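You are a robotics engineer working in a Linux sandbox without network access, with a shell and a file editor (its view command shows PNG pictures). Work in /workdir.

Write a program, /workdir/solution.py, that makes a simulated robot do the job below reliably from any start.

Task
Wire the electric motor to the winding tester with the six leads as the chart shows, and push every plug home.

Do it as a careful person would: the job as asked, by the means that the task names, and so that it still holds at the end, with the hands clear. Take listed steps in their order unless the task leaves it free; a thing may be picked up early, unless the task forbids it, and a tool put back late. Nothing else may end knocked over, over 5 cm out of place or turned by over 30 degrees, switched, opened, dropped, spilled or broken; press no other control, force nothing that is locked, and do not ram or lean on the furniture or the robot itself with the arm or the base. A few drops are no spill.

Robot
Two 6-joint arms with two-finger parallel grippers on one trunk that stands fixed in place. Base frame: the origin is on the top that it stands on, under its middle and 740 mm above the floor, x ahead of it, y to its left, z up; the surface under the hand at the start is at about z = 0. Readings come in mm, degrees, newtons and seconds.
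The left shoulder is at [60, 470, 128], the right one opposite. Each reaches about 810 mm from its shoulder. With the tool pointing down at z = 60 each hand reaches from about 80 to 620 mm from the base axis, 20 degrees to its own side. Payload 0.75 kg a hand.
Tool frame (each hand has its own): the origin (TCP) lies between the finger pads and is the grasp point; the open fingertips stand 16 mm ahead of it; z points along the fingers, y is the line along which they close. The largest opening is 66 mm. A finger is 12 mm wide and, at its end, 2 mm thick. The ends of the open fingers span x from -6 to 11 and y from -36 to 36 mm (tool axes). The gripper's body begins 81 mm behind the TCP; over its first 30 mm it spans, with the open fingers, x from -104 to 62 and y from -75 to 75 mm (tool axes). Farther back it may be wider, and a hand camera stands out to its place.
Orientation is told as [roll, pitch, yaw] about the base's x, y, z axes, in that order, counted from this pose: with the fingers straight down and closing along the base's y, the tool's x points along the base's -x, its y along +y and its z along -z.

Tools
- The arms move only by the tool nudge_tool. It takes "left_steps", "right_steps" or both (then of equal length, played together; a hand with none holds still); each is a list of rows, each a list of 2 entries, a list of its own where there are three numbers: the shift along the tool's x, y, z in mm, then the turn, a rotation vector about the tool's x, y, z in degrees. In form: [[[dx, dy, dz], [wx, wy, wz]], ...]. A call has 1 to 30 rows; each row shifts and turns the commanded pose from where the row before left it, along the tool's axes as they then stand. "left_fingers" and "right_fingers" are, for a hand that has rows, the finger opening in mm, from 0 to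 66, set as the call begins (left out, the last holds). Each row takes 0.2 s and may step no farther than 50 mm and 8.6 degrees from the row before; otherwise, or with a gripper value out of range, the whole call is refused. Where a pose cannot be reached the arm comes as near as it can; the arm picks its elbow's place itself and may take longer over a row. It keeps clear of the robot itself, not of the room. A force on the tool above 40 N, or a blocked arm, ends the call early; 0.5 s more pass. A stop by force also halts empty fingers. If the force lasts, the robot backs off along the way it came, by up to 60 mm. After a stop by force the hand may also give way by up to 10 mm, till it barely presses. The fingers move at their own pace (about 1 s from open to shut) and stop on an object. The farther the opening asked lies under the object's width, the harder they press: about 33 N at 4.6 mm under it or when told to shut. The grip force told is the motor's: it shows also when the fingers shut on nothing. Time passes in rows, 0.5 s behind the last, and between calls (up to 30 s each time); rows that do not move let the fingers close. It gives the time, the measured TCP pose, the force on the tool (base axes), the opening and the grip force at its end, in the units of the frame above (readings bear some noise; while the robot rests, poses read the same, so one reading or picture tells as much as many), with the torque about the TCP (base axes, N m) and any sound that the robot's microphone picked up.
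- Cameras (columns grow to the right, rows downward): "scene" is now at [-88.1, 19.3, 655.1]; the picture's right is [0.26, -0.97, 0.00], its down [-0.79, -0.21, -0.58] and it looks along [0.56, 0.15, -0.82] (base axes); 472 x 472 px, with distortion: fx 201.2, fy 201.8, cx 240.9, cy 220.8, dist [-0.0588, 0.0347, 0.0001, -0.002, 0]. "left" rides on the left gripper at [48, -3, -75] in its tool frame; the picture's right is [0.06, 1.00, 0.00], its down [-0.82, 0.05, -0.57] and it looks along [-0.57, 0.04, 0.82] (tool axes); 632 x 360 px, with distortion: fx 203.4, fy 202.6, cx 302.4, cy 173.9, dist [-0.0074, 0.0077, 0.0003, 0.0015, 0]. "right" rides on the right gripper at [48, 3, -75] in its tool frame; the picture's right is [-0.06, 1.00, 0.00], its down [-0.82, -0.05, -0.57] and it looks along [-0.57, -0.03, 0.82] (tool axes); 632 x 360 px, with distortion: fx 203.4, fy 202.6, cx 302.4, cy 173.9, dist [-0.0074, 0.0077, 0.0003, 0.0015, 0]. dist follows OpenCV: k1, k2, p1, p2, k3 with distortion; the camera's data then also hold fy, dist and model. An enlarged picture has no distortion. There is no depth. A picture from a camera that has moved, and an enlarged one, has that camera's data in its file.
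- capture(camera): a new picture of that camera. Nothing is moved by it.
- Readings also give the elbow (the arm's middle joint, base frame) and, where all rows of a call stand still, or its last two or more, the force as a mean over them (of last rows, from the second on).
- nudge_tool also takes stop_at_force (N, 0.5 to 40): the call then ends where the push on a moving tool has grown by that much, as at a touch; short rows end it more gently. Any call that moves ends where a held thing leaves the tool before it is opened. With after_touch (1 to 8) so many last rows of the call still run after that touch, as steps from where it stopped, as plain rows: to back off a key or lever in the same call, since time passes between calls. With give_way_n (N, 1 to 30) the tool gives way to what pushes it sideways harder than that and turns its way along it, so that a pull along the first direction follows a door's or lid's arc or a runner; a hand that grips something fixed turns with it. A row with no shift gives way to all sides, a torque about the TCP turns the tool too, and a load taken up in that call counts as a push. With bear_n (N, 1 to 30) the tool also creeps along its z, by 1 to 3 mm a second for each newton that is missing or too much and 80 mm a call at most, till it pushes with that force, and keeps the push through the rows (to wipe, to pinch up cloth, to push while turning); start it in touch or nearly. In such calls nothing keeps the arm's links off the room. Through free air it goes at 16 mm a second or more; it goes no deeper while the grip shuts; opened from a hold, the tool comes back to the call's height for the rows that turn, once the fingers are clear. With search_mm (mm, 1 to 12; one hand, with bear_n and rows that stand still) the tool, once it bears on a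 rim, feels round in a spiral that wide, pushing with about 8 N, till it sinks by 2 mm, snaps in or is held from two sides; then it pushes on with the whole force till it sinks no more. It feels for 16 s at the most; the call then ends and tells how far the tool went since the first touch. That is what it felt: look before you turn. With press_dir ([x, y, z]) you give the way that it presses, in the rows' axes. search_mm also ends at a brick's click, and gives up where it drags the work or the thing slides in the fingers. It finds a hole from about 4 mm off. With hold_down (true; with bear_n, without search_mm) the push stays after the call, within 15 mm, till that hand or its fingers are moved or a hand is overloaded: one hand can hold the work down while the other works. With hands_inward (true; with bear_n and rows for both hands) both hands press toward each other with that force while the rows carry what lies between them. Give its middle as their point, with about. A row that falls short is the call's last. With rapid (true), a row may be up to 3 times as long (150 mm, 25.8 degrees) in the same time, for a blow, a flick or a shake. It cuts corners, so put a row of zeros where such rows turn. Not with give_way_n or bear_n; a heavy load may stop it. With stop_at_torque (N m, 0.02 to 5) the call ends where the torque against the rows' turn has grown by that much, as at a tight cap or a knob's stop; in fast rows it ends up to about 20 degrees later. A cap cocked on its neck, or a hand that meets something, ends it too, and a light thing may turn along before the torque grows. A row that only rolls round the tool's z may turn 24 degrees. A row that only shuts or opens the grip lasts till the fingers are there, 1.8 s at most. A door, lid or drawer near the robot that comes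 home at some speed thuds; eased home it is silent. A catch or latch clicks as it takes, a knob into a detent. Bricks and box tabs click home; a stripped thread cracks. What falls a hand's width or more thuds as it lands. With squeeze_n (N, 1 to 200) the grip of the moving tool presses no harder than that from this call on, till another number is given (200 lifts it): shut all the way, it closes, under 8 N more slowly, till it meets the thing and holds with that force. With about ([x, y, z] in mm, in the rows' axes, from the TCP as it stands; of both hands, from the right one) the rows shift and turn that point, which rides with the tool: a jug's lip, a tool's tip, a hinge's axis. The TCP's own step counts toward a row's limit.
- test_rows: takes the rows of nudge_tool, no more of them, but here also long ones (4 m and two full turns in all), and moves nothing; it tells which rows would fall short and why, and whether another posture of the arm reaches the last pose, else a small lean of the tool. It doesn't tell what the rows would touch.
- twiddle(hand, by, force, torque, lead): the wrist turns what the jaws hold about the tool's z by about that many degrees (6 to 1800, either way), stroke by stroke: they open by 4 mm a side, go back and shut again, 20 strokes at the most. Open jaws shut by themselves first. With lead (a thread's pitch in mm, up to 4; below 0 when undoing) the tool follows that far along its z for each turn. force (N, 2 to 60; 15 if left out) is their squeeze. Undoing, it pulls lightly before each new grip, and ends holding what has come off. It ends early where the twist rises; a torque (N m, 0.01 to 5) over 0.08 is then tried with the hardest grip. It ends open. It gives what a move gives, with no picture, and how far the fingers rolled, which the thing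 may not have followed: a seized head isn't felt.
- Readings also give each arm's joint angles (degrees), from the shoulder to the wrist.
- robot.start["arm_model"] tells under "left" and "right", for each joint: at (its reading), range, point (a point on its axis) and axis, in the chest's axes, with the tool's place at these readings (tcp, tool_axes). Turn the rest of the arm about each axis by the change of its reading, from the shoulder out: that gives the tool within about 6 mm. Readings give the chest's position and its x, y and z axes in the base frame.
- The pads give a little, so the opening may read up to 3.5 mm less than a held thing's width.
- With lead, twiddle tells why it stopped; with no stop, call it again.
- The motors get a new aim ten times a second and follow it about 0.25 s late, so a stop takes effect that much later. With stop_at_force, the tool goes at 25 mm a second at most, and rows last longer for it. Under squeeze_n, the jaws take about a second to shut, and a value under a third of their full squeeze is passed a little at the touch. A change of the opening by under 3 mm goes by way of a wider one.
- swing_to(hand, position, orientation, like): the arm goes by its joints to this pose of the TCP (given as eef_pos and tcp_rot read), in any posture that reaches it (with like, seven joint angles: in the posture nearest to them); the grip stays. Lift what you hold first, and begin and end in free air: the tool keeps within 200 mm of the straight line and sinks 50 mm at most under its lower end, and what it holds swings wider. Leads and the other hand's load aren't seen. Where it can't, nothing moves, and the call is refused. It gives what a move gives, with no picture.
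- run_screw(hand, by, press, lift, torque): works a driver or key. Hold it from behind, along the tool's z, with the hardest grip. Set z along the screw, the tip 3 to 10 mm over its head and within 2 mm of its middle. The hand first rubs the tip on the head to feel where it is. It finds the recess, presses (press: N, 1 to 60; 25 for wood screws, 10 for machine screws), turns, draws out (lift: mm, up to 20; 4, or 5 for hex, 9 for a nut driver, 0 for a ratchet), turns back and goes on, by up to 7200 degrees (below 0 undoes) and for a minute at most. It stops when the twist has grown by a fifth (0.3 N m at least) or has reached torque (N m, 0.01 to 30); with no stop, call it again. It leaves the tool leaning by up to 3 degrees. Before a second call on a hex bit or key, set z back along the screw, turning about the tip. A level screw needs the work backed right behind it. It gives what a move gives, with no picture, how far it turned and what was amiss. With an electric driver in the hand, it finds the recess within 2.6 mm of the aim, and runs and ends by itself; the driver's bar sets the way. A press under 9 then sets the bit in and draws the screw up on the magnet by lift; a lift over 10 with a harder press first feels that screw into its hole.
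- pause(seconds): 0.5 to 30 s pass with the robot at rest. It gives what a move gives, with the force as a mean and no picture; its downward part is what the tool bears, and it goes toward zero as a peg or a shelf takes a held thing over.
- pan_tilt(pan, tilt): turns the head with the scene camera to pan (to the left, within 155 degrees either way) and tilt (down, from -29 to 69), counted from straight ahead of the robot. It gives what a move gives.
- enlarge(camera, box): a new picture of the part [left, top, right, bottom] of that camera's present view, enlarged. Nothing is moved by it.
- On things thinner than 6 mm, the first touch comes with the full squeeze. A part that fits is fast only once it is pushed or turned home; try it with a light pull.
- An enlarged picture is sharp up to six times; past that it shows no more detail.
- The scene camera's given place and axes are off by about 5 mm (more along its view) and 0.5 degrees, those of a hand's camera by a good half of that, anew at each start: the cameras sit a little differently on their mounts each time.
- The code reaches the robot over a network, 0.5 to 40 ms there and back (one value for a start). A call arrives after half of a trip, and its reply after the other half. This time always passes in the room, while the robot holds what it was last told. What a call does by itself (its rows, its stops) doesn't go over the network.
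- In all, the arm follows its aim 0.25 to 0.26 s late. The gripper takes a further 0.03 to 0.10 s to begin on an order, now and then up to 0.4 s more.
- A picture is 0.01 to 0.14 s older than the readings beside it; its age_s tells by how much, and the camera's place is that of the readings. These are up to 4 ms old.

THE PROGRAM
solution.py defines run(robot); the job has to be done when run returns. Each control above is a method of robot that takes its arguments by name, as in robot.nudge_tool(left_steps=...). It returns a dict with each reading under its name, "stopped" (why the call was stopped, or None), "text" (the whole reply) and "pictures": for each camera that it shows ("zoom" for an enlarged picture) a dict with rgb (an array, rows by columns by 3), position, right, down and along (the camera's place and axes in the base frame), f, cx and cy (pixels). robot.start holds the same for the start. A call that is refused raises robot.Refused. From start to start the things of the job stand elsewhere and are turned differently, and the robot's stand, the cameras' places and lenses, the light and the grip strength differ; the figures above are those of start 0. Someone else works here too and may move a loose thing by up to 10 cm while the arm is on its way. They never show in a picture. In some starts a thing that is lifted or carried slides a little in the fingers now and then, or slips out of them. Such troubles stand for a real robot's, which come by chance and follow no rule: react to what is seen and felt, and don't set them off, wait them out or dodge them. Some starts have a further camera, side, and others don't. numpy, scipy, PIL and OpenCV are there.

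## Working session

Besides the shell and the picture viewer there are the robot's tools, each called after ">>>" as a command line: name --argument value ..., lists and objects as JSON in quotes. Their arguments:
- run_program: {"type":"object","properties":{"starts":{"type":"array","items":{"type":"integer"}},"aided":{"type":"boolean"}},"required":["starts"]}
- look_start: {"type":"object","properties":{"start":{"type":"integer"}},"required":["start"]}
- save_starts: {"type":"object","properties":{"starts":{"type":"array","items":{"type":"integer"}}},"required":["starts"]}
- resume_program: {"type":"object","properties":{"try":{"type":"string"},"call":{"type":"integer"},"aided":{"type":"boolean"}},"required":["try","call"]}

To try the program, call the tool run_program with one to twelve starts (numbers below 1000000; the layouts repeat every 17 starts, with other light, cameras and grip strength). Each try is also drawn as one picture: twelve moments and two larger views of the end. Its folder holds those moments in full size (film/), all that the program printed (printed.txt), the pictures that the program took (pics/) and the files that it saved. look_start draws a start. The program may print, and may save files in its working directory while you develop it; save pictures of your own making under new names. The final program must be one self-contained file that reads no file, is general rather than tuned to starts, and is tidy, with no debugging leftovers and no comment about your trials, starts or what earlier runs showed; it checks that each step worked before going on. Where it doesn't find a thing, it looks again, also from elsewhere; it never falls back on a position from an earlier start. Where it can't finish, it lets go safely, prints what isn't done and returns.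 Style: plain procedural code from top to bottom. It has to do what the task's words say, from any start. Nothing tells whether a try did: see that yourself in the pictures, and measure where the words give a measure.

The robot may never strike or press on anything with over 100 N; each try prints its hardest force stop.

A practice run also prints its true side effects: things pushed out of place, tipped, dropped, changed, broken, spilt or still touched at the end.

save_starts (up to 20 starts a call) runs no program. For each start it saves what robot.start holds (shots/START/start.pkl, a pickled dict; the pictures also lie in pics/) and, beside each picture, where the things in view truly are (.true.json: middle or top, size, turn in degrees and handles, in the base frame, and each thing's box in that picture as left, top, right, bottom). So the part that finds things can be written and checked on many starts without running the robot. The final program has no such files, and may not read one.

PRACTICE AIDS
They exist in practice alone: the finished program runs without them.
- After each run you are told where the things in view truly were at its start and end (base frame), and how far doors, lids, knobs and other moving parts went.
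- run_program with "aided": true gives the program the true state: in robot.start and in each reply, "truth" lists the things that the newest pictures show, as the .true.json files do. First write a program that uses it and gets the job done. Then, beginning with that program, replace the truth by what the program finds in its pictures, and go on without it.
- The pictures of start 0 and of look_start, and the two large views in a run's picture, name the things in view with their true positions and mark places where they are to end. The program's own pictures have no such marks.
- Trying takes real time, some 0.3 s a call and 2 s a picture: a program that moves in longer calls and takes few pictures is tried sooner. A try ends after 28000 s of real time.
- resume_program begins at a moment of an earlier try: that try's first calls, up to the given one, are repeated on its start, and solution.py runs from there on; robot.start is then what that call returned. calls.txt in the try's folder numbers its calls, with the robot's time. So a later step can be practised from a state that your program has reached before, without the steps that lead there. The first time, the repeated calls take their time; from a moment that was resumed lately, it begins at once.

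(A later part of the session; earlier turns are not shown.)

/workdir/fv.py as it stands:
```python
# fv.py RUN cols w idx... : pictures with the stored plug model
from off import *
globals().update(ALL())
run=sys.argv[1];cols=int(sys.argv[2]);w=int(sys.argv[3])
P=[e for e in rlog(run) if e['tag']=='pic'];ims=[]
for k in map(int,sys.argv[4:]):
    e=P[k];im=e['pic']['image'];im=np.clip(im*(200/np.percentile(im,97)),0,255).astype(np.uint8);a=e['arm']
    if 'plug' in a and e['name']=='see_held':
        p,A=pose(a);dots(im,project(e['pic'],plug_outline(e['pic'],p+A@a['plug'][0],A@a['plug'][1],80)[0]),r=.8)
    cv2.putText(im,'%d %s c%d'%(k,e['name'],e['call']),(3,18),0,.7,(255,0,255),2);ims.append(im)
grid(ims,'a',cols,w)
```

```bash
cd /workdir && cat src/p5*.py src/p6*.py
```

```text
# ---------------------------------------------------------------- seeing plugs

# The logarithm of each lead's colour over the table's.
COLOURS = dict(brown=(-0.72, -1.15, -1.5), red=(-0.24, -1.5, -1.6), black=(-1.65, -1.65, -1.6),
               yellow=(0., -0.2, -1.68), grey=(-0.55, -0.55, -0.52), blue=(-1.5, -0.96, -0.38))
# A plug's radius by the distance from the tip of its pin. A plug is given as its tip and the way it points.
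PROFILE = np.array([(0, 1.1), (3, 2), (17.99, 2), (18, 4.9), (19, 6), *[(22 + 2 * i, 4 if i % 2 else 6) for i in range(12)],
                    (48, 6), (51, 4), (62, 3)])
PIN = 18.


def hull_mask(pic, bodies):
    """The pixels covered by convex bodies, each given by points."""
    mask = np.zeros(pic["image"].shape[:2], np.uint8)
    for points in bodies:
        hull = cv2.convexHull(np.clip(project(pic, points) * 8, -1e6, 1e6).astype(np.int32))
        cv2.fillConvexPoly(mask, hull, 255, cv2.LINE_8, 3)
    return mask


def hidden_by(arm, pic, bulk):
    """The pixels that the fingers, what they hold and these boxes cover."""
    place, axes = pose(arm)
    finger = (FINGER[:-4] + [0, arm["width"] / 2, 0]) * [1.1, 1, 1] + [0, 0, 2]
    bodies = [finger, finger * [1, -1, 1]]
    if "plug" in arm:
        tip, way = arm["plug"]
        bodies.append(np.vstack([tip - length * way + [0, y, 0] for length in (0, 80) for y in (-7, 7)]))
    return hull_mask(pic, [place + body @ axes.T for body in bodies]
                     + [face["place"] + box_points(box[:2], box[2:4], box[4:], 500) @ face["turned"].T for face, box in bulk])


def table_map(arm, pic, middle, size, scale):
    """The table from above in colours relative to its own, the part of it in sight, and the first pixel's place."""
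    frame = (np.r_[middle[:2], 6], np.array([1., 0, 0]), np.array([0., 1, 0]), size, scale)
    free = plane_view(pic, *frame, 255 - hidden_by(arm, pic, BULK + plugged_bulk(44)))[0] == 255
    view, corner = plane_view(pic, *frame, cv2.GaussianBlur(pic["image"], (0, 0), 0.35 * scale_at(pic, middle) / scale))
    small = cv2.resize(view * free[..., None], None, fx=0.4 / scale, fy=0.4 / scale, interpolation=cv2.INTER_AREA)
    small = cv2.morphologyEx(cv2.medianBlur(small, 5), cv2.MORPH_CLOSE, np.ones((15, 15), np.uint8))
    ground = cv2.resize(cv2.blur(small, (5, 5)), view.shape[1::-1])
    return np.log((view + 4) / (ground + 4)), free, corner


def likeness(shades, colour):
    wanted = np.array(COLOURS[colour], np.float32)
    hue, light = wanted - wanted.mean(), shades.mean(2)
    off_hue = np.linalg.norm(shades - light[..., None] - hue, axis=2) / (0.09 + 0.27 * np.linalg.norm(hue))
    off_light = (light - wanted.mean()) / (0.22 if colour == "grey" else 0.45)
    return np.exp(-0.5 * (off_hue**2 + off_light**2))


def plugs_on_table(plan, colour, scale):
    """Likely plugs of a colour in a table map, best first: score, middle and heading."""
    shades, free, corner = plan
    alike = cv2.GaussianBlur(likeness(shades, colour), (0, 0), 0.8 * scale) * free
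    margin, step = int(50 * scale), round(1.4 * scale)
    filled, blocked = np.pad(alike, margin), np.pad(alike + 0.6 * ~free, margin, constant_values=0.6)
    rows, columns = np.array(np.nonzero(cv2.GaussianBlur(filled, (0, 0), 3.5 * scale)[::step, ::step] > 0.42)) * step
    if not len(rows):
        return []

    def mean(image, yaw, along, across):
        x, y, _ = np.rint(about_z(yaw) @ (box_points(np.subtract(31, along), across, (0, 0), 3.5) * scale).T).astype(int)
        return image[rows[:, None] + y, columns[:, None] + x].mean(1)

    yaws, scores = np.arange(0, 360, 6), []
    for yaw in yaws:
        body = [mean(filled, yaw, along, across) for along in ((19, 29), (33, 47)) for across in ((-4, -1), (1, 4))]
        front = 0.7 * mean(blocked, yaw, (3, 12), (-5, 5)) + 0.5 * mean(blocked, yaw, (-13, -3), (-3, 3))
        flanks = sum(mean(blocked, yaw, (18, 68), (9 * side, 12 * side)) for side in (-1, 1)) / 2
        scores.append((np.min(body, 0) + np.mean(body, 0)) / 2 * np.sqrt(mean(filled, yaw, (50, 67), (-1, 1)))
                      * np.maximum(1 - front, 0) * (1 - 0.8 * flanks))
    best, found = np.max(scores, 0), []
    while best.max() > 0.2 and len(found) < 4:
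        i = best.argmax()
        middle = corner + np.array([columns[i] - margin, rows[i] - margin, 0]) / scale
        found.append((best[i], middle, float(yaws[np.argmax(scores, 0)[i]])))
        best[np.hypot(rows - rows[i], columns - columns[i]) < 28 * scale] = 0
    return found


def plug_outline(pic, tip, way, count=160):
    """Points on the outline of a plug, their distances from its tip and their normals in the picture."""
    side, a = unit(np.cross(way, pic["at"] - tip)), np.radians(np.arange(0, 360, 15))[:, None]
    ring = np.cos(a) * side + np.sin(a) * np.cross(way, side)
    lengths = np.union1d(PROFILE[:, 0], [7, 10, 13, 54, 58])
    rings = tip - lengths[:, None, None] * way + np.interp(lengths, *PROFILE.T)[:, None, None] * ring
    pixels, zoom = project(pic, rings), 10 / scale_at(pic, tip)
    first = pixels.min((0, 1)) - 2 / zoom
    drawn = (pixels - first) * zoom
    mask = np.zeros(np.minimum(drawn.max((0, 1))[::-1] + 3, 2000).astype(int), np.uint8)
    for pair in zip(drawn, drawn[1:]):
        cv2.fillConvexPoly(mask, cv2.convexHull(np.rint(np.vstack(pair) * 8).astype(np.int32)), 1, cv2.LINE_8, 3)
    border = max(cv2.findContours(mask, cv2.RETR_EXTERNAL, cv2.CHAIN_APPROX_NONE)[0], key=len)[:, 0].astype(float)
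    picks = np.linspace(0, len(border), count, endpoint=False).astype(int)
    along = (np.roll(border, -4, 0) - np.roll(border, 4, 0))[picks]
    border = sum(np.roll(border, i, 0) for i in range(-2, 3))[picks] / 5
    nearest = np.linalg.norm(drawn.reshape(-1, 1, 2) - border, axis=2).argmin(0)
    depths = (rings.reshape(-1, 3)[nearest] - pic["at"]) @ pic["axes"][:, 2:]
    points = pic["at"] + depths * np.c_[(border / zoom + first - pic["middle"]) / pic["f"], np.ones(count)] @ pic["axes"].T
    return points, lengths[nearest // len(ring)], np.c_[-along[:, 1], along[:, 0]] / np.linalg.norm(along, axis=1)[:, None]


def edge_field(pic, blur):
    """The edges of a picture, light or dark, as their strength along twice their direction."""
    image = cv2.GaussianBlur(np.log(pic["image"] + 12), (0, 0), blur)
    x, y = (cv2.Sobel(image, -1, *order) * blur / 8 for order in ((1, 0), (0, 1)))
    field = np.dstack([(x * x - y * y).mean(2), (2 * x * y).mean(2)])
    return field / (np.linalg.norm(field, axis=2, keepdims=True) + 0.012**2)**0.85


def edge_strength(field, pixels, normals):
    x, y = normals.T
    return (sample(field, pixels, 0) * np.c_[x * x - y * y, 2 * x * y]).sum(2)


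def search_plug(pic, guesses, shifts, hidden):
    """Shift each guessed plug to where its outline lies best along the picture's edges. Gives scores and plugs, best first."""
    field, found = edge_field(pic, max(1, 0.4 * scale_at(pic, guesses[0][0]))), []
    for tip, way in guesses:
        points, lengths, normals = plug_outline(pic, tip, way, 100)
        shown = (lengths < 62) & ((lengths <= hidden[0]) | (lengths > hidden[1]))
        scores = edge_strength(field, project(pic, points[shown] + shifts[:, None]), normals[shown]).mean(1)
        found.append((scores.max(), (tip + shifts[scores.argmax()], way)))
    return sorted(found, key=score_of, reverse=True)


def sharp_edges(pic, pixels, normals, reach):
    """Offsets along the normals of an outline to the sharpest edges near it, light or dark, and where there is one."""
    t = np.arange(-round(2 * reach) - 5, round(2 * reach) + 6) / 2
    lines = cv2.GaussianBlur(sample(pic["image"], pixels[:, None] + normals[:, None] * t[:, None], 0), (9, 5), 1.6, sigmaY=1.2)
    slope = np.linalg.norm((lines[:, 6:-4] - lines[:, 4:-6]) / (lines.mean(1, keepdims=True) + 12), axis=2)
    best = (slope * np.exp(-0.6 * (t[5:-5] / reach)**2)).argmax(1).clip(1, slope.shape[1] - 2)
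    a, b, c = (slope[np.arange(len(best)), best + i] for i in (-1, 0, 1))
    return (t[5 + best] + 0.25 * np.clip((a - c) / np.minimum(a - 2 * b + c, -1e-6), -2, 2),
            (b > 0.03) & (b > 0.95 * np.maximum(a, c)))


def in_picture(pic, pixels, margin):
    return ((pixels > margin) & (pixels < np.subtract(pic["image"].shape[1::-1], margin + 1))).all(1)


def fit_plug(pic, tip, way, stiffness, hidden):
    """Fit a plug's outline to a picture. Gives the share of its outline that agrees, and the plug."""
    pull = np.zeros(6)
    for reach in np.maximum(np.array([1.6, 1.2, 0.9, 0.6, 0.6]) * scale_at(pic, tip), 2):
        points, lengths, normals = plug_outline(pic, tip, way, 320)
        pixels = project(pic, points)
        shown = (lengths < 3) | (lengths >= PIN) & (lengths < 62) & ((lengths <= hidden[0]) | (lengths > hidden[1]))
        shown &= in_picture(pic, pixels, reach + 3)
        offsets, found = sharp_edges(pic, pixels, normals, reach)
        middle = tip - 31 * way
        step, agree = pose_step(pic, points, normals, offsets, found & shown, middle, max(0.7, reach / 3), stiffness, pull)
        way = turn(step[3:]) @ way
        tip, pull = middle + step[:3] + 31 * way, pull - step
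    return agree.sum() / max(shown.sum(), 60), (tip, way)


# ---------------------------------------------------------------- finding and picking up plugs

SEARCH = dict(left=[(310, 270), (350, 420), (290, 110), (200, 300), (410, 270), (250, -30)],
              right=[(320, -150), (300, -300), (260, -50), (200, -240), (350, -390), (230, 70)])
ON_TABLE = np.diag([0.01, 0.01, 1, 0.1, 0.1, 0.01])
# To be plugged in, a plug is gripped at its body with the fingers tilted toward the pin.
# To be pulled or laid elsewhere, it is gripped at its neck with the fingers tilted toward the lead.
BODY, NECK = 33., 57.
TILT = 28


def plug_colour(arm, pic, plug):
    shades, _, corner = table_map(arm, pic, plug[0] - 31 * plug[1], (160, 160), 2.)
    points = plug[0] - corner - box_points((20, 48), (-3, 3), (0, 0), 1.5) @ about_z(heading(plug[1])).T
    body = np.median(sample(shades, points[None, :, :2] * 2, 0), axis=1, keepdims=True)
    return max(COLOURS, key=lambda colour: likeness(body, colour)[0, 0])


def plug_on_table(pic, middle, yaws, pitches, along, across):
    """Search round a place on the table for a plug and fit it. Gives how well it fits, and the plug."""
    ways = [about_z(yaw) @ about_y(pitch)[:, 0] for yaw in yaws for pitch in pitches]
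    shifts = box_points((-along, along), (-across, across), (0, 0), 1) @ about_z(yaws[0]).T
    sight = (pic["at"] - middle) / (pic["at"] - middle)[2]
    trials = search_plug(pic, [(middle + 31 * way + sight * 20 * abs(way[2]), way) for way in ways], shifts, (0, 0))
    share, plug = max((fit_plug(pic, *plug, ON_TABLE, (0, 0)) for _, plug in trials[:4]), key=score_of)
    print("   on table %.2f %.2f" % (trials[0][0], share), plug[0] - 31 * plug[1], round(heading(plug[1])), round(57 * plug[1][2]))
    return share, plug


def overlook(arm, x, y):
    """Go to where the hand's camera has a good view of a part of the table, and map it."""
    target = np.array([x, y, 6.])
    for distance, yaw in product((440, 380, 320), arm["side"] * np.array([80, 50, 0, -80])):
        if travel(arm, view_posture(arm, target, distance, -8, yaw), 66):
            arm["plan"] = table_map(arm, picture(arm, target, 290), target, (640, 480), 1.)
            return arm["plan"]
    return None


def confirm_plug(arm, colour, middle, yaw):
    """Take a closer picture of what may be a plug of a colour. Gives how well it fits one, and the plug."""
    pic = picture(arm, middle, 90)
    share, plug = max((plug_on_table(pic, middle, yaw + flip + np.array([0, -8, -4, 4, 8]), (0, 12, -12), 24, 5)
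                       for flip in (0, 180)), key=score_of)
    return share * (plug_colour(arm, pic, plug) == colour), plug


def find_plug(arm, colour):
    """Look over the table for a loose plug of a colour, on the arm's own side first."""
    best = (0.55, None)
    for x, y in SEARCH[arm["name"]]:
        plan = overlook(arm, x, y)
        for score, middle, yaw in plugs_on_table(plan, colour, 1.)[:3] if plan else []:
            print("   candidate %.2f" % score, middle, yaw)
            best = max(best, confirm_plug(arm, colour, middle, yaw), key=score_of)
            if best[0] > 0.68:
                return best[1]
    return best[1]


def grasp_pose(plug, grip, tilt, lean, twist):
    """The pose that has the plug between the fingers and their lowest corner on what it lies on, and the way in."""
    way, half, press = (plug[1], 7.5, 0) if grip == BODY else (-plug[1], 3.5, 1.5)
    tilt -= np.clip(-np.degrees(way[2]), -12, 15)
    axes = tool_axes(heading(way) + twist, tilt, lean)
    spot, inward = plug[0] - grip * plug[1], axes @ about_y(tilt)[:, 2]
    floor = np.clip(spot[2] - 7.8, -1.5, max(0, spot[2] - 10.5)) - press
    lowest = min((axes @ (TIP + [0, y, 0]))[2] for y in (-half, half))
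    return spot - inward * (spot[2] + lowest - floor) / inward[2], axes, inward


def plan_grasp(arm, plug, grip):
    """The most upright grasp that the arm can reach and the hand has room for: tilt, lean and twist."""
    if grip == BODY:
        grasps = product((TILT, 24, 34, 20), (0, 8, -8, 15, -15), (0, -10, 10))
    else:
        grasps = product((TILT, 18, 8, -8), (0, *np.outer((10, 17, 24, 31, 38, 45), (1, -1)).ravel()), (0, -12, 12, -24, 24))
    for grasp in sorted(grasps, key=lambda g: abs(g[0] - TILT) * (2 if grip == BODY else 0.3) + abs(g[1]) + 1.3 * abs(g[2])):
        place, axes, inward = grasp_pose(plug, grip, *grasp)
        if all(reachable(arm, place - back * inward, axes, 18, 6) for back in (0, 45)):
            return grasp
    return None


def free_spots(arm, plug):
    """Places near a plug, toward the middle of the table, where it would lie clear of other things, best first."""
    shades, free, corner = arm["plan"]
    bare = free & (np.abs(cv2.GaussianBlur(shades, (0, 0), 1)).max(2) < 0.25)
    clear, way = cv2.distanceTransform(bare.astype(np.uint8), cv2.DIST_L2, 3), np.array([0., arm["side"], 0])
    spots = []
    for shift in box_points((-200, 200), (-130, -10), (0, 0), 8) * [1, arm["side"], 0]:
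        line = (plug[0] + shift) * [1, 1, 0] + 6 * UP - np.arange(0, 76, 5)[:, None] * way
        gap = sample(clear, (line - corner)[None, :, :2], 0).min()
        if room_at(line, BULK + plugged_bulk(50)) > 70:
            spots.append((min(gap, 20) - 0.04 * np.linalg.norm(shift), (line[0], way)))
    return [spot for _, spot in sorted(spots, key=score_of, reverse=True)[:30]] + [plug]


def see_held(arm, doubt=False):
    """Measure how the plug lies in the fingers. Gives the picture, or None if the plug isn't seen there."""
    place, axes = pose(arm)
    tip, way = place + axes @ arm["plug"][0], axes @ arm["plug"][1]
    pic = picture(arm, tip - 25 * way, 56)
    frame = np.c_[way, axes[:, 1], np.cross(way, axes[:, 1])]
    stiffness = np.kron(np.eye(2), frame) @ np.diag([1, 0.3, 3, 1, 0.5, 0.5]) @ np.kron(np.eye(2), frame).T
    share, plug = fit_plug(pic, tip, way, stiffness, (19, 44))
    print("   held %.2f" % share, axes.T @ (plug[0] - place), axes.T @ plug[1] * 57.3, arm["plug"][0])
    if share < (0.85 if doubt else 0.68):
        ways = [turn(pitch * axes[:, 1]) @ way for pitch in range(-24, 25, 4)]
        trials = search_plug(pic, [(tip + BODY * (other - way), other) for other in ways],
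                             box_points((-12, 12), (-2, 2), (-3, 3), 1) @ frame.T, (19, 44))
        share, plug = max([(share + 0.06, plug)] + [fit_plug(pic, *guess, stiffness, (19, 44)) for _, guess in trials[:4]], key=score_of)
        print("   held again %.2f" % share, axes.T @ (plug[0] - place), axes.T @ plug[1] * 57.3)
    if share < 0.55:
        return None
    arm["plug"] = axes.T @ (plug[0] - place), axes.T @ plug[1]
    return pic


def holds(arm, grip=BODY):
    return (9 if grip == BODY else 4) < arm["width"] < 12.5


def across_plug(way):
    """The direction, in the tool's axes, in which the fingers come onto a plug that points this way."""
    return unit(UP - way[2] * way)


def let_go(arm):
    """Open the fingers and draw them off the plug."""
    way = arm.pop("plug")[1]
    send(arm, [], 20, rest=3)
    place, axes = pose(arm)
    return slide(arm, place - 45 * axes @ across_plug(way), axes)


def take(arm, plug, colour, grip, anchor):
    """Shut the fingers on a plug that lies on the table and lift it. Its lead may be fixed at anchor."""
    grasp = plan_grasp(arm, plug, grip)
    print("   grasp", grip, grasp)
    if grasp is None:
        return False
    place, axes, inward = grasp_pose(plug, grip, *grasp)
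    if not travel(arm, inverse(arm, place - 45 * inward, axes), 16 if grip == BODY else 14):
        return False
    middle = (plug[0] - 31 * plug[1]) * [1, 1, 0] + 6 * UP
    pic = picture(arm, middle, 55)
    share, plug = plug_on_table(pic, middle, heading(plug[1]) + np.array([0, -4, 4]), (0, -6, 6, -12, 12, -18, 18), 8, 8)
    place, axes, inward = grasp_pose(plug, grip, *grasp)
    if share < 0.5 or not settle(arm, place - 14 * inward, axes, TIP, inward, 0.8):
        return False
    slide(arm, place, axes, 5, free=False, stop_at_force=25)
    send(arm, [], 0, rest=4)
    now, now_axes = pose(arm)
    way = about_y(grasp[0]) @ [-1 if grip == BODY else 1, 0, 0]
    arm["plug"], arm["anchor"] = (now_axes.T @ (plug[0] - grip * plug[1] - now) * [1, 0, 1] + grip * way, way), anchor
    print("   closed", arm["width"], now - place, arm["force"], plug_colour(arm, pic, plug))
    if holds(arm, grip) and slide(arm, place - 45 * inward - 10 * plug[1], axes, 15, rest=1) and holds(arm, grip):
        return True
    let_go(arm)
    return False


def put_down(arm, spots):
    """Lay the held plug on the table, at the first spot (a plug's tip and way) with room for the hand, and let go."""
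    held_tip, held_way = arm["plug"]
    facing = -np.sign(held_way[0])
    tilt = facing * np.degrees(np.arcsin(held_way[2]))
    for (tip, way), lean, twist in product(spots, (0, 15, -15), (0, -25, 25)):
        axes = tool_axes(heading(facing * way) + twist, tilt, lean)
        place = tip - 31 * way - axes @ (held_tip - 31 * held_way)
        place[2] = 1.5 + max(6 - (axes @ held_tip)[2], -(hand_points(12) @ axes.T)[:, 2].min())
        if arm["width"] < 2:
            break
        if reachable(arm, place, axes, 20, 4) and travel(arm, inverse(arm, place + 25 * UP, axes)):
            slide(arm, place, axes, 8, free=False, stop_at_force=15)
            break
    return let_go(arm)
```

```bash
cd /workdir && cat src/p7*.py; cat dev0.py; cat full.py; cat e29.py; cat mk.py
```

```text
# ---------------------------------------------------------------- plugging in

STIFFNESS = np.array([2.5, 4., 5., 1.8, 3.5, 0.25])     # of the joints, N m per degree
HOVER = 20                                              # a pin's distance from its socket while both are measured


def socket_of(face, index):
    """A socket's mouth and the way into it."""
    return face["place"] + face["turned"] @ face["sockets"][index], -face["turned"][:, 2]


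def track_face(arm, face, pic):
    """Follow a face that may have been shifted on the table. Tells whether the picture shows it."""
    outline = face_outline(face)
    hidden = hidden_by(arm, pic, plugged_bulk(50))
    for searched in (False, True):
        guess = find_face(pic, face, face["place"], 0.5) if searched else (face["place"], face["turned"])
        if guess is None:
            break
        place, axes, agree = fit_outline(pic, outline, *guess, (5, 4, 3, 2, 1.2, 1.2), (0.05, 0.5))
        shown = sample(hidden, project(pic, place + outline[0] @ axes.T)[None], 255)[0] == 0
        print("   face %.2f of %.2f" % (agree[shown].mean(), shown.mean()), place - face["place"], turn_of(axes @ face["turned"].T))
        if shown.mean() > 0.25 and agree[shown].mean() > 0.7:
            face["place"], face["turned"] = place, axes
            return True
    return False


def look_at_face(arm, face, first=0):
    """Look at a face and note where it stands. Gives the picture, or None."""
    for i, (distance, tilt, yaw) in enumerate(np.roll(face["views"], -first, 0)):
        if travel(arm, view_posture(arm, face["place"], distance, tilt, face_yaw(face) + yaw), None if "plug" in arm else 66):
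            pic = picture(arm, face["place"], face["border"][1] + 50)
            if track_face(arm, face, pic):
                return pic
        if i == 0:
            seek_face(arm, face, face["place"][:2])
    return None


def plug_gap(face, index, pic):
    """How far the plug in a socket stands out from home, or None if none is seen there."""
    (mouth, into), axes = socket_of(face, index), face["turned"]
    home = mouth + PIN * into
    score, (tip, _) = search_plug(pic, [(home, into)], box_points((-1, 1), (-1, 1), (-2, 18), 0.5) @ axes.T, (-1, PIN - 1))[0]
    print("   gap %.2f" % score, (tip - home) @ axes)
    return (home - tip) @ into if score > 0.16 else None


def find_socket(pic, face, index):
    """A socket's mouth as a close picture shows it, or None."""
    mouth, _ = socket_of(face, index)
    axes, scale = face["turned"], scale_at(pic, mouth)
    a = np.arange(90) * np.pi / 45
    ring = np.c_[np.cos(a), np.sin(a), 0 * a] @ axes.T
    points = np.vstack([mouth + radius * ring for radius in (face["radius"], 3.2, 2.5)])
    along = project(pic, points + 0.1 * np.cross(np.tile(ring, (3, 1)), axes[:, 2])) - project(pic, points)
    normals = np.c_[-along[:, 1], along[:, 0]] / np.linalg.norm(along, axis=1)[:, None]
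    shifts = box_points((-5, 5), (-5, 5), (0, 0), 0.2) @ axes.T
    scores = edge_strength(edge_field(pic, max(1, 0.2 * scale)), project(pic, points + shifts[:, None]), normals).mean(1)
    print("   socket %.2f" % scores.max(), shifts[scores.argmax()] @ axes)
    if scores.max() < 0.12:
        return None
    mouth = mouth + shifts[scores.argmax()]
    for _ in range(2):
        points = mouth + face["radius"] * ring
        edges = sharp_edges(pic, project(pic, points), normals[:len(ring)], 0.5 * scale)
        step, agree = pose_step(pic, points, normals[:len(ring)], *edges, mouth, 0.5, np.diag([1, 1, 1, 1e4, 1e4, 1e4]), np.zeros(6))
        print("   rim %.2f" % agree.mean(), step[:3] @ axes)
        mouth = mouth + step[:3]
    return mouth


def plan_push(arm, face, index, held):
    """The tool's axes in which a plug that is held like this can be pushed into a socket."""
    (tip, way), (mouth, into) = held, socket_of(face, index)
    inward = unit(np.cross([0, 1, 0], way))
    for roll in face["rolls"]:
        across = face["turned"] @ about_z(roll) @ [0, -1, 0]
        axes = np.c_[into, across, np.cross(into, across)] @ np.array([way, inward, np.cross(way, inward)])
        if all(reachable(arm, mouth + depth * into - axes @ tip, axes, 20, 2.5) for depth in (-HOVER, PIN)):
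            print("   roll", roll)
            return axes
    return None


def strain(arm, q, point, force):
    """The lead of the joints' aims that makes a point of the tool push with a force."""
    place, axes, points, directions = links(arm, q)
    return np.cross(directions, place + axes @ point - points) @ force / 1000 / STIFFNESS


def stroke(arm, mouth, way, axes, goal, most, step=2.):
    """Drive the held plug's tip along a line through mouth, holding it on the line as the force grows.
    Ends at a snap, at the depth goal or where the force most(depth) brings it no farther; gives the depth."""
    tip, aside, force, stalled = arm["plug"][0], np.zeros(3), 0., 0
    arm["heard"] = ""
    place, now_axes = pose(arm)
    depth = (place + now_axes @ tip - mouth) @ way
    for _ in range(40):
        if depth >= goal or stalled == 2 or "snap" in arm["heard"] or not holds(arm):
            break
        target = mouth + (depth + step) * way - axes @ tip
        q, led = (nearest_posture(arm, target + shift, axes, posture(arm)) for shift in (0, aside))
        if not send(arm, [aim_for(arm, led, q - posture(arm)) + strain(arm, q, tip, force * way)]):
            break
        place, now_axes = pose(arm)
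        off = place + now_axes @ tip - mouth
        gain, depth = off @ way - depth, off @ way
        aside = np.clip(aside - 0.5 * (off - depth * way), -5, 5)
        stalled = stalled + 1 if force >= most(depth) and gain < 0.3 else 0
        print("   push %.1f" % force, off @ np.c_[axes[:, 1], np.cross(way, axes[:, 1]), way], aside, arm["force"] @ way, arm["heard"])
        force = np.clip(force + 1.5 * (step - gain), 0, most(depth))
    return depth


def align(arm, face, index, doubt):
    """Bring the held plug's tip just before a socket. Gives the mouth and the tool's axes, or None."""
    mouth, into = socket_of(face, index)
    axes = plan_push(arm, face, index, arm["plug"])
    for _ in range(3):
        if axes is None or not settle(arm, mouth - HOVER * into - axes @ arm["plug"][0], axes, arm["plug"][0], into, 2.):
            return None
        before = arm["plug"][0]
        pic = see_held(arm, doubt) if holds(arm) else None
        mouth = None if pic is None else find_socket(pic, face, index)
        if mouth is None:
            return None
        axes, doubt = turn_onto(axes @ arm["plug"][1], into) @ axes, False
        if np.linalg.norm(arm["plug"][0] - before) < 2:
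            break
    tip = arm["plug"][0]
    return (mouth, axes) if settle(arm, mouth - 5 * into - axes @ tip, axes, tip, into, 0.6) else None


def carry_to(arm, face, index):
    """Carry the held plug to a socket, looking on the way whether the tester still stands where it stood."""
    if face is TESTER and look_at_face(arm, face) is None or not holds(arm):
        return False
    axes, (mouth, into) = plan_push(arm, face, index, arm["plug"]), socket_of(face, index)
    return axes is not None and travel(arm, inverse(arm, mouth - HOVER * into - axes @ arm["plug"][0], axes)) and holds(arm)


def plug_in(arm, face, index):
    """Push the held plug into a socket. Tells whether it went in; if not, it is still held, clear of the socket."""
    into = -face["turned"][:, 2]
    for attempt in range(3):
        aligned = align(arm, face, index, attempt > 0)
        if aligned is None:
            return False
        mouth, axes = aligned
        depth = stroke(arm, mouth, into, axes, PIN + 4, lambda depth: 7 if depth < 4 else face["push"])
        if "snap" in arm["heard"] or depth > PIN - 2 or depth > 8 and not holds(arm):
            send(arm, [aim_for(arm, posture(arm), 0)])
            return True
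        stroke(arm, mouth, -into, axes, 6, lambda depth: 14, 3.)
    return False


def push_home(arm, face, index, gap):
    """Grip a plug that stands out of its socket and push it in."""
    way = about_y(TILT) @ [-1, 0, 0]
    held, (mouth, into) = (np.array([5., 0, 10.5]) + BODY * way, way), socket_of(face, index)
    colour = face["plugged"].pop(index)
    axes = plan_push(arm, face, index, held)
    face["plugged"][index] = colour
    if axes is None:
        return
    place, inward = mouth + (PIN - gap) * into - axes @ held[0], axes @ across_plug(way)
    if travel(arm, inverse(arm, place - 45 * inward, axes), 20) and settle(arm, place - 18 * inward, axes, TIP, inward, 1.):
        slide(arm, place, axes, 6, stop_at_force=15)
        send(arm, [], 0, rest=4)
        arm["plug"], arm["anchor"] = held, None
        stroke(arm, mouth, into, axes, PIN + 4, lambda depth: face["push"])
        send(arm, [aim_for(arm, posture(arm), 0)])
        let_go(arm)


def check_plugs(arm, face, indices):
    """See that these plugs are home, push in what stands out and forget what is gone. Gives those that aren't home."""
    for attempt in range(4):
        pic = look_at_face(arm, face, attempt % 2)
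        gaps = {index: plug_gap(face, index, pic) if pic else None for index in indices}
        indices = [index for index in indices if gaps[index] is None or gaps[index] > 3.5]
        if not indices:
            break
        for index in indices if attempt in (1, 2) else []:
            if gaps[index] is not None:
                push_home(arm, face, index, gaps[index])
    for index in indices if pic else []:
        if gaps[index] is None:
            del face["plugged"][index]
    return indices

import sys, pickle, time, base64, zlib
np.set_printoptions(precision=2,suppress=True,linewidth=200)
CAP=[750];LOG=[];CALLS=[0];LAST={}
class Counted:
    def __init__(s,r): s.r=r;s.start=r.start
    def __getattr__(s,n):
        def f(*a,**k):
            if CALLS[0]>CAP[0]: raise SystemError('dev cap')
            CALLS[0]+=1;out=getattr(s.r,n)(*a,**k);LAST['reply']=out
            if 'truth' in out: LAST['truth']=out['truth']
            return out
        return f
def bare(arm): return {k:(v.copy() if hasattr(v,'copy') else v) for k,v in arm.items() if k not in('robot','other','reply','plan')}
_send=send
def send(arm,aims,*a,**k):
    q0=arm['read'].copy();ok=_send(arm,aims,*a,**k)
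    LOG.append(dict(tag='send',call=CALLS[0],hand=arm['name'],q0=q0,aims=aims,read=arm['read'].copy(),force=arm['force'],ok=ok,width=arm['width'],opts=(a,k),reply={k:v for k,v in LAST['reply'].items() if k not in('pictures','truth')}));return ok
_picture=picture
def picture(arm,*a,**k):
    pic=_picture(arm,*a,**k)
    LOG.append(dict(tag='pic',call=CALLS[0],name=LAST.pop('name',sys._getframe(1).f_code.co_name),plugged=[dict(f['plugged']) for f in(MOTOR,TESTER)],hand=arm['name'],pic=dict(pic,image=pic['image'].astype(np.uint8)),arm=bare(arm),args=a,faces=[(f.get('place'),f.get('turned')) for f in(MOTOR,TESTER)]));print('      [pic %d call %d]'%(sum(e['tag']=='pic' for e in LOG)-1,CALLS[0]));return pic
def named(n): LAST['name']=n
def save(): pickle.dump(LOG,open('log.pkl','wb'))
def snap(name,arms,**more):
    pickle.dump(dict(calls=CALLS[0],arms=[bare(a) for a in arms],motor=MOTOR,tester=TESTER,more=more),open('snap_%s.pkl'%name,'wb'));print('   snap',name,'at call',CALLS[0])
def restore(robot):
    d=pickle.loads(zlib.decompress(base64.b64decode(STATE)));CALLS[0]=d['calls'];[f.update({k:v for k,v in d[n].items() if k in('place','turned','plugged')}) for f,n in((MOTOR,'motor'),(TESTER,'tester'))]
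    for a in d['arms']: a['robot']=robot;a.setdefault('heard','')
    return d['arms'],d['more']
_run=run
def run(robot):
    try: experiment(Counted(robot))
    except SystemError as e: print(e)
    finally: save()
def watch(arm,tg,hw=60,name='watch'):
    named(name);return picture(arm,np.array(tg,float),hw)
def show(a,t=''):
    print(t,'tcp',pose(a)[0],'F',a['force'],'w',a['width'])
def heard():
    t=LAST['reply']['text'];return [l for l in t.split('\n') if any(w in l.lower() for w in('sound','click','hear','thud','stop','felt','sank','went'))]

import builtins
OUT=open('out.txt','w')
def print(*a,**k):
    builtins.print(*a,**k,file=OUT);OUT.flush()
    if not(a and str(a[0]).startswith('  ')): builtins.print(*a,**k)
ARMS=[]
_make_arms=make_arms
def make_arms(robot):
    ARMS[:]=_make_arms(robot);return tuple(ARMS)
_wire_end=wire_end
def wire_end(arm,face,colour):
    c0=CALLS[0];snap(face['name'][0]+'_'+colour+'_%d'%c0,ARMS)
    ok=_wire_end(arm,face,colour);print(face['name'][0],colour,int(ok),CALLS[0]-c0);return ok
_free_motor=free_motor
def free_motor(l,r):
    snap('survey',ARMS);_free_motor(l,r);snap('freed',ARMS)
    print('lean %.2f'%np.degrees(np.arccos(MOTOR["turned"][2,2])),CALLS[0])
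def experiment(robot): _run(robot)
CAP[0]=120
_grip=grip_shaft
def grip_shaft(l):
    ok=_grip(l);watch(l,pose(l)[0],70);return ok
def experiment(robot):
    L,R=make_arms(robot)
    survey(L,R);snap('survey',(L,R));p0,y0=MOTOR['place'].copy(),face_yaw(MOTOR)
    free_lead(L,R,*next(iter(loose_plugs(L).items())));look_at_face(L,MOTOR)
    print('lean',np.degrees(MOTOR["turned"][:2,2]),MOTOR['place']-p0,round(face_yaw(MOTOR)-y0,1),CALLS[0],L['heard'])
    overlook(L,350,230)
import sys,glob,base64,zlib,pickle
src=''.join(open(f).read() for f in sorted(glob.glob('/workdir/src/p*.py')))
if len(sys.argv)>1:
    src+=open('/workdir/dev0.py').read()+open(sys.argv[1]).read()
if len(sys.argv)>2:
    b=open(sys.argv[2],'rb').read();src+='\nSTATE=%r\n'%base64.b64encode(zlib.compress(b)).decode();print('resume at call',pickle.loads(b)['calls'])
compile(src,'solution.py','exec');open('/workdir/solution.py','w').write(src)
```

```bash
cd /workdir && cat runs/037_start19/out.txt | tail -50; python fv.py 037_start19 2 600 14 15 16 17
```

```text
      [pic 0 call 3]
      [pic 1 call 5]
      [pic 2 call 7]
      [pic 3 call 9]
      [pic 4 call 11]
      [pic 5 call 14]
      [pic 6 call 16]
      [pic 7 call 18]
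      [pic 8 call 20]
      [pic 9 call 22]
   calibration 10 0.4368987735126317
   snap survey at call 23
      [pic 10 call 25]
      [pic 11 call 27]
   seen {'brown': (0.52, array([286., 338.])), 'red': (0.52, array([236., 428.])), 'black': (0.4, array([344., 352.])), 'yellow': (0.4, array([448., 446.])), 'grey': (0.41, array([178., 422.])), 'blue': (0.57, array([320., 476.]))}
      [pic 12 call 29]
   candidate 0.47 [ 402.5 -102.5    6. ] 270.0
      [pic 13 call 30]
   on table 0.43 0.99 [ 402.69 -102.95    5.64] -91 -1
   on table 0.33 0.56 [402.79 -96.98   6.01] 89 1
   grasp 57.0 (18, np.int64(-31), 0)
      [pic 14 call 32]
   on table 0.35 1.00 [ 403.08 -107.86    7.48] -93 1
   closed 5.5 [0.75 2.59 4.72] [-4.8 -2.9  4.7] yellow
   shaft 45 9.0 [ 1.04  1.15 -1.23]
      [pic 15 call 42]
   raise 9.0 [-0.26 -4.71  8.89] [  1.4   2.9 -17.9] 8.9
   raise 12.5 [-0.36 -4.82  9.09] [  7.3   3.9 -18. ] 8.9
   raise 16.0 [-0.57 -4.95  9.19] [  6.6   4.6 -20.3] 8.9
   raise 19.5 [-0.96 -5.38 10.03] [  2.5   2.9 -21.8] 8.9
   draw [318.06 -52.18   0.  ] [-3.4 -4.4 -0.6] 5.5 [3.5, 0.4, -21.9] [454.8, 359.2, 65.4]
   draw [255.88 -24.75   0.  ] [-1.8 -4.6 -0.2] 5.5 [3.3, 1.9, -21.6] [454.9, 359.0, 66.1]
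   draw [202.02  16.69   0.  ] [-1.1 -6.   0.5] 5.5 [3.2, 1.3, -20.8] [454.9, 358.8, 66.6]
   draw [188.01   2.41   0.  ] [ 1.3  4.9 -1.3] 5.5 [3.4, 1.3, -20.5] [454.9, 358.4, 66.8]
   draw [174.01 -11.87   0.  ] [ 0.7  7.1 -0.3] 5.5 [2.8, 0.0, -20.7] [454.9, 358.3, 67.1]
   draw [160.   -26.14   0.  ] [ 1.3  5.7 -1.3] 5.5 [4.6, 1.9, -20.8] [454.9, 358.3, 67.3]
   draw [160.   -51.14   0.  ] [ 0.3  5.8 -1.3] 5.5 [4.7, 2.7, -21.2] [455.0, 358.1, 67.6]
   draw [160.   -76.14   0.  ] [ 0.   4.5 -1.8] 5.5 [5.0, 2.7, -18.8] [455.0, 358.0, 68.1]
   draw [ 160.   -101.14    0.  ] [ 0.1  5.1 -2.4] 5.5 [4.3, 2.1, -20.1] [455.0, 357.9, 68.4]
   raise 9.0 [-0.65 -3.41  7.68] [ 1.7  0.6 -6.5] 9.0
   raise 0.0 [-0.51 -0.53  1.75] [-0.2  1.6  6.9] 8.9
      [pic 16 call 67]
   face 1.00 of 0.95 [-1.1  -2.24  0.82] [1.53 0.09 0.78]
lean [ 0.4  -4.09] [-1.1  -2.24  0.82] 0.8 67 
      [pic 17 call 69]
```

View /workdir/v/a.png

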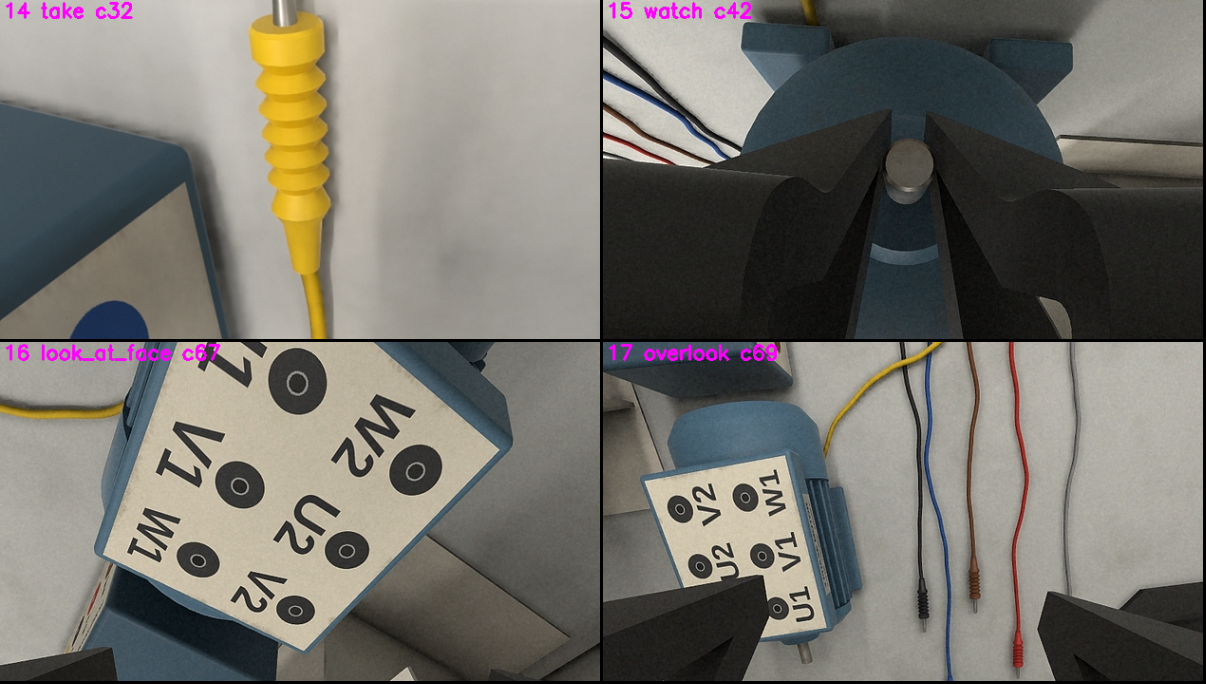

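```bash
cd /workdir && cat runs/037_start27/out.txt | tail -32; cat fv.py; cat off.py; cat tr.py; cat sl.sh lg.sh
```

```text
      [pic 10 call 25]
      [pic 11 call 27]
   seen {'brown': (0.45, array([284., 288.])), 'red': (0.46, array([246., 266.])), 'black': (0.45, array([336., 244.])), 'yellow': (0.3, array([512., 416.])), 'grey': (0.45, array([200., 324.])), 'blue': (0.54, array([320., 356.]))}
      [pic 12 call 29]
   candidate 0.47 [ 409.5 -127.5    6. ] 258.0
      [pic 13 call 30]
   on table 0.43 0.99 [ 409.68 -129.51    5.2 ] -101 -2
   on table 0.36 0.58 [ 409.87 -123.8     9.76] 79 -4
   grasp 57.0 (18, np.int64(-24), 0)
      [pic 14 call 32]
   on table 0.35 1.00 [ 408.5  -132.5     6.36] -102 2
   closed 5.8 [0.03 2.7  4.25] [-3.7 -2.3  5. ] yellow
   shaft 45 8.6 [ 1.28  0.55 -0.41]
      [pic 15 call 42]
   raise 9.0 [-0.85 -4.92 10.33] [ -0.9   2.3 -13.2] 8.6
   raise 12.5 [-0.81 -7.3  15.29] [ -0.8   0.8 -12.9] 8.6
   draw [331.16 -64.24   0.  ] [-2.8 -4.7 -0.3] 5.8 [-1.6, 1.5, -12.3] [514.5, 265.3, 83.9]
   draw [273.86 -21.12   0.  ] [-2.1 -5.1 -0.9] 5.8 [-1.2, 0.7, -12.0] [514.7, 264.7, 84.9]
   draw [233.4   38.09   0.  ] [-1.5 -8.4 -0.6] 5.4 [-0.7, 0.8, -11.5] [514.6, 264.5, 85.4]
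   draw [215.27  29.64   0.  ] [ 9.9 10.8 -1.9] 5.4 [1.3, 1.4, -14.6] [514.7, 264.3, 85.9]
   draw [197.15  21.19   0.  ] [10.9 12.1 -2. ] 5.4 [0.1, 0.4, -14.0] [514.9, 264.1, 86.3]
   draw [179.02  12.73   0.  ] [ 8.2 10.1 -2. ] 5.4 [-0.4, -0.9, -15.6] [515.0, 263.9, 86.7]
   draw [179.02 -12.27   0.  ] [ 1.2  6.7 -0.6] 5.4 [-0.6, -1.2, -18.6] [515.1, 263.9, 86.8]
   draw [179.02 -37.27   0.  ] [ 1.1  6.3 -1.5] 5.4 [0.9, -1.8, -19.1] [515.0, 263.9, 86.9]
   draw [179.02 -62.27   0.  ] [ 0.4  5.6 -0.6] 5.4 [0.6, -0.9, -18.5] [515.0, 263.9, 87.0]
   draw [179.02 -87.27   0.  ] [ 0.9  6.  -1.6] 5.4 [0.4, -0.9, -18.8] [515.0, 263.9, 87.0]
   raise 9.0 [-1.01 -4.12  8.94] [-1.4  0.  -7.4] 8.8
   raise 0.0 [-0.42  1.37 -1.88] [-2.1  2.8  3. ] 8.6
      [pic 16 call 66]
   face 0.99 of 0.90 [-4.3   0.18 -1.96] [-0.19 -1.76 -0.48]
lean [0.03 0.06] [-4.3   0.18 -1.96] -0.5 66 
      [pic 17 call 68]
# fv.py RUN cols w idx... : pictures with the stored plug model
from off import *
globals().update(ALL())
run=sys.argv[1];cols=int(sys.argv[2]);w=int(sys.argv[3])
P=[e for e in rlog(run) if e['tag']=='pic'];ims=[]
for k in map(int,sys.argv[4:]):
    e=P[k];im=e['pic']['image'];im=np.clip(im*(200/np.percentile(im,97)),0,255).astype(np.uint8);a=e['arm']
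    if 'plug' in a and e['name']=='see_held':
        p,A=pose(a);dots(im,project(e['pic'],plug_outline(e['pic'],p+A@a['plug'][0],A@a['plug'][1],80)[0]),r=.8)
    cv2.putText(im,'%d %s c%d'%(k,e['name'],e['call']),(3,18),0,.7,(255,0,255),2);ims.append(im)
grid(ims,'a',cols,w)
# offline helpers
import pickle, glob, json, sys, time, os
def load_parts(*names):
    g={}
    exec(compile(''.join(open('/workdir/src/'+n).read() for n in names),'parts','exec'),g); return g
def logof(s,pat=('009','010')):
    for p in pat:
        f=f'/workdir/runs/{p}_start{s}/log.pkl'
        if os.path.exists(f): return pickle.load(open(f,'rb'))
def fpic(e):
    import numpy as np
    return dict(e['pic'],image=e['pic']['image'].astype(np.float32))
def grid(ims,out,cols,w):
    import cv2, numpy as np
    ims=[cv2.resize(np.clip(i,0,255).astype(np.uint8),(w,int(round(i.shape[0]*w/i.shape[1]))),interpolation=cv2.INTER_AREA if i.shape[1]>w else cv2.INTER_CUBIC) for i in ims]
    h=max(i.shape[0] for i in ims);rows=(len(ims)+cols-1)//cols
    o=np.zeros((rows*(h+3),cols*(w+3),3),np.uint8)
    for k,i in enumerate(ims):
        if i.ndim==2:i=np.dstack([i]*3)
        o[k//cols*(h+3):k//cols*(h+3)+i.shape[0],k%cols*(w+3):k%cols*(w+3)+w]=i
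    cv2.imwrite('/workdir/v/'+out+'.png',o[...,::-1])
def ALL(): return load_parts(*sorted(os.path.basename(f) for f in glob.glob('/workdir/src/p*.py')))
def rlog(d): return pickle.load(open(f'/workdir/runs/{d}/log.pkl','rb'))
def dots(im,px,col=(0,255,0),r=1.2):
    import cv2
    for u,v in px:
        if abs(u)<5000 and abs(v)<5000: cv2.circle(im,(int(u*8),int(v*8)),int(8*r),col,-1,cv2.LINE_AA,3)
def plot(series,w,h,title=''):
    """series: list of (x,y,colour,line)"""
    import cv2, numpy as np
    im=np.full((h,w,3),255,np.uint8)
    X=np.concatenate([np.asarray(s[0],float) for s in series]);Y=np.concatenate([np.asarray(s[1],float) for s in series])
    x0,x1,y0,y1=X.min(),X.max()+1e-9,Y.min(),Y.max()+1e-9
    f=lambda x,y:np.c_[40+(np.asarray(x,float)-x0)/(x1-x0)*(w-50),h-18-(np.asarray(y,float)-y0)/(y1-y0)*(h-28)].astype(int)
    for k,(a,b) in enumerate(((x0,x1),(y0,y1))):
        st=10**np.floor(np.log10((b-a)/2));st*=(1 if (b-a)/st<8 else 2 if (b-a)/st<14 else 5)
        for v in np.arange(np.ceil(a/st),b/st)*st:
            p=f([v,v],[y0,y1]) if k==0 else f([x0,x1],[v,v])
            cv2.line(im,tuple(map(int,p[0])),tuple(map(int,p[1])),(215,)*3 if abs(v)>1e-9 else (120,)*3)
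            cv2.putText(im,'%g'%round(v,4),(int(p[0,0])-8,h-4) if k==0 else (1,int(p[0,1])+4),0,.38,(0,0,0),1)
    for x,y,c,line in series:
        p=f(x,y)
        if line: cv2.polylines(im,[p.astype(np.int32)],False,c,1,cv2.LINE_AA)
        for q in p: cv2.circle(im,(int(q[0]),int(q[1])),2,c,-1)
    cv2.putText(im,title,(50,14),0,.5,(0,0,0),1)
    return im
def state_at(g,run,k):
    """arm and faces as at picture k"""
    import copy
    e=[e for e in rlog(run) if e['tag']=='pic'][k]
    for f,(p,A),pl in zip((g['MOTOR'],g['TESTER']),e['faces'],e['plugged']):
        f['place'],f['turned'],f['plugged']=p,A,pl
    g['note_surroundings']()
    return copy.deepcopy(e['arm']),e
# tr.py RUN c0 c1 : moves between calls
from off import *
g=ALL();globals().update(g);np.set_printoptions(precision=0,suppress=True,linewidth=200)
run,c0,c1=sys.argv[1],int(sys.argv[2]),int(sys.argv[3]);LG=rlog(run)
arms={e['hand']:e['arm'] for e in LG if e['tag']=='pic'}
for e in LG:
    if c0<=e['call']<=c1:
        if e['tag']=='pic': print(e['call'],'pic',e['name']);continue
        arm=arms[e['hand']];p,A=forward(arm,e['read']+arm['offset'])
        print(e['call'],e['hand'][0],*[forward(arm,a+arm['offset'])[0].round() for a in e['aims']][::max(1,len(e['aims'])//3)],'->',p,'z',(A[:,2]*10).round(),'-x',(-A[:,0]*10).round(),'F',e['force'],e['width'],e['reply'].get('heard',''))
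# sl.sh RUN : compact log without table fits
bash lg.sh $1 "${2:-calibration}" "${3:-zzzz}" | grep -v "^ on table" | sed 's/ on table.*//' | awk '/^ draw/{gsub(/\[/,"");gsub(/\]/,"");printf "%s:%.0f/%.0f ",$2,$3,$4;d=1;next}{if(d)print "";d=0;print}'
# lg.sh RUN from to : short log
sed -n "/$2/,/$3/p" runs/$1/out.txt | grep -v "rim \|roll" | sed 's/\[pic \([0-9]*\) call \([0-9]*\)\]/p\1c\2/; s/  */ /g; s/\(\.[0-9][0-9]\)[0-9]*/\1/g; s/np.int64//g' | awk '/^ p[0-9]/{printf "%s",$0;next}{print}' | cut -c1-140 | awk '/^ push/{n++; if(n%3==1||/snap/)print; next}{n=0;print}'
```

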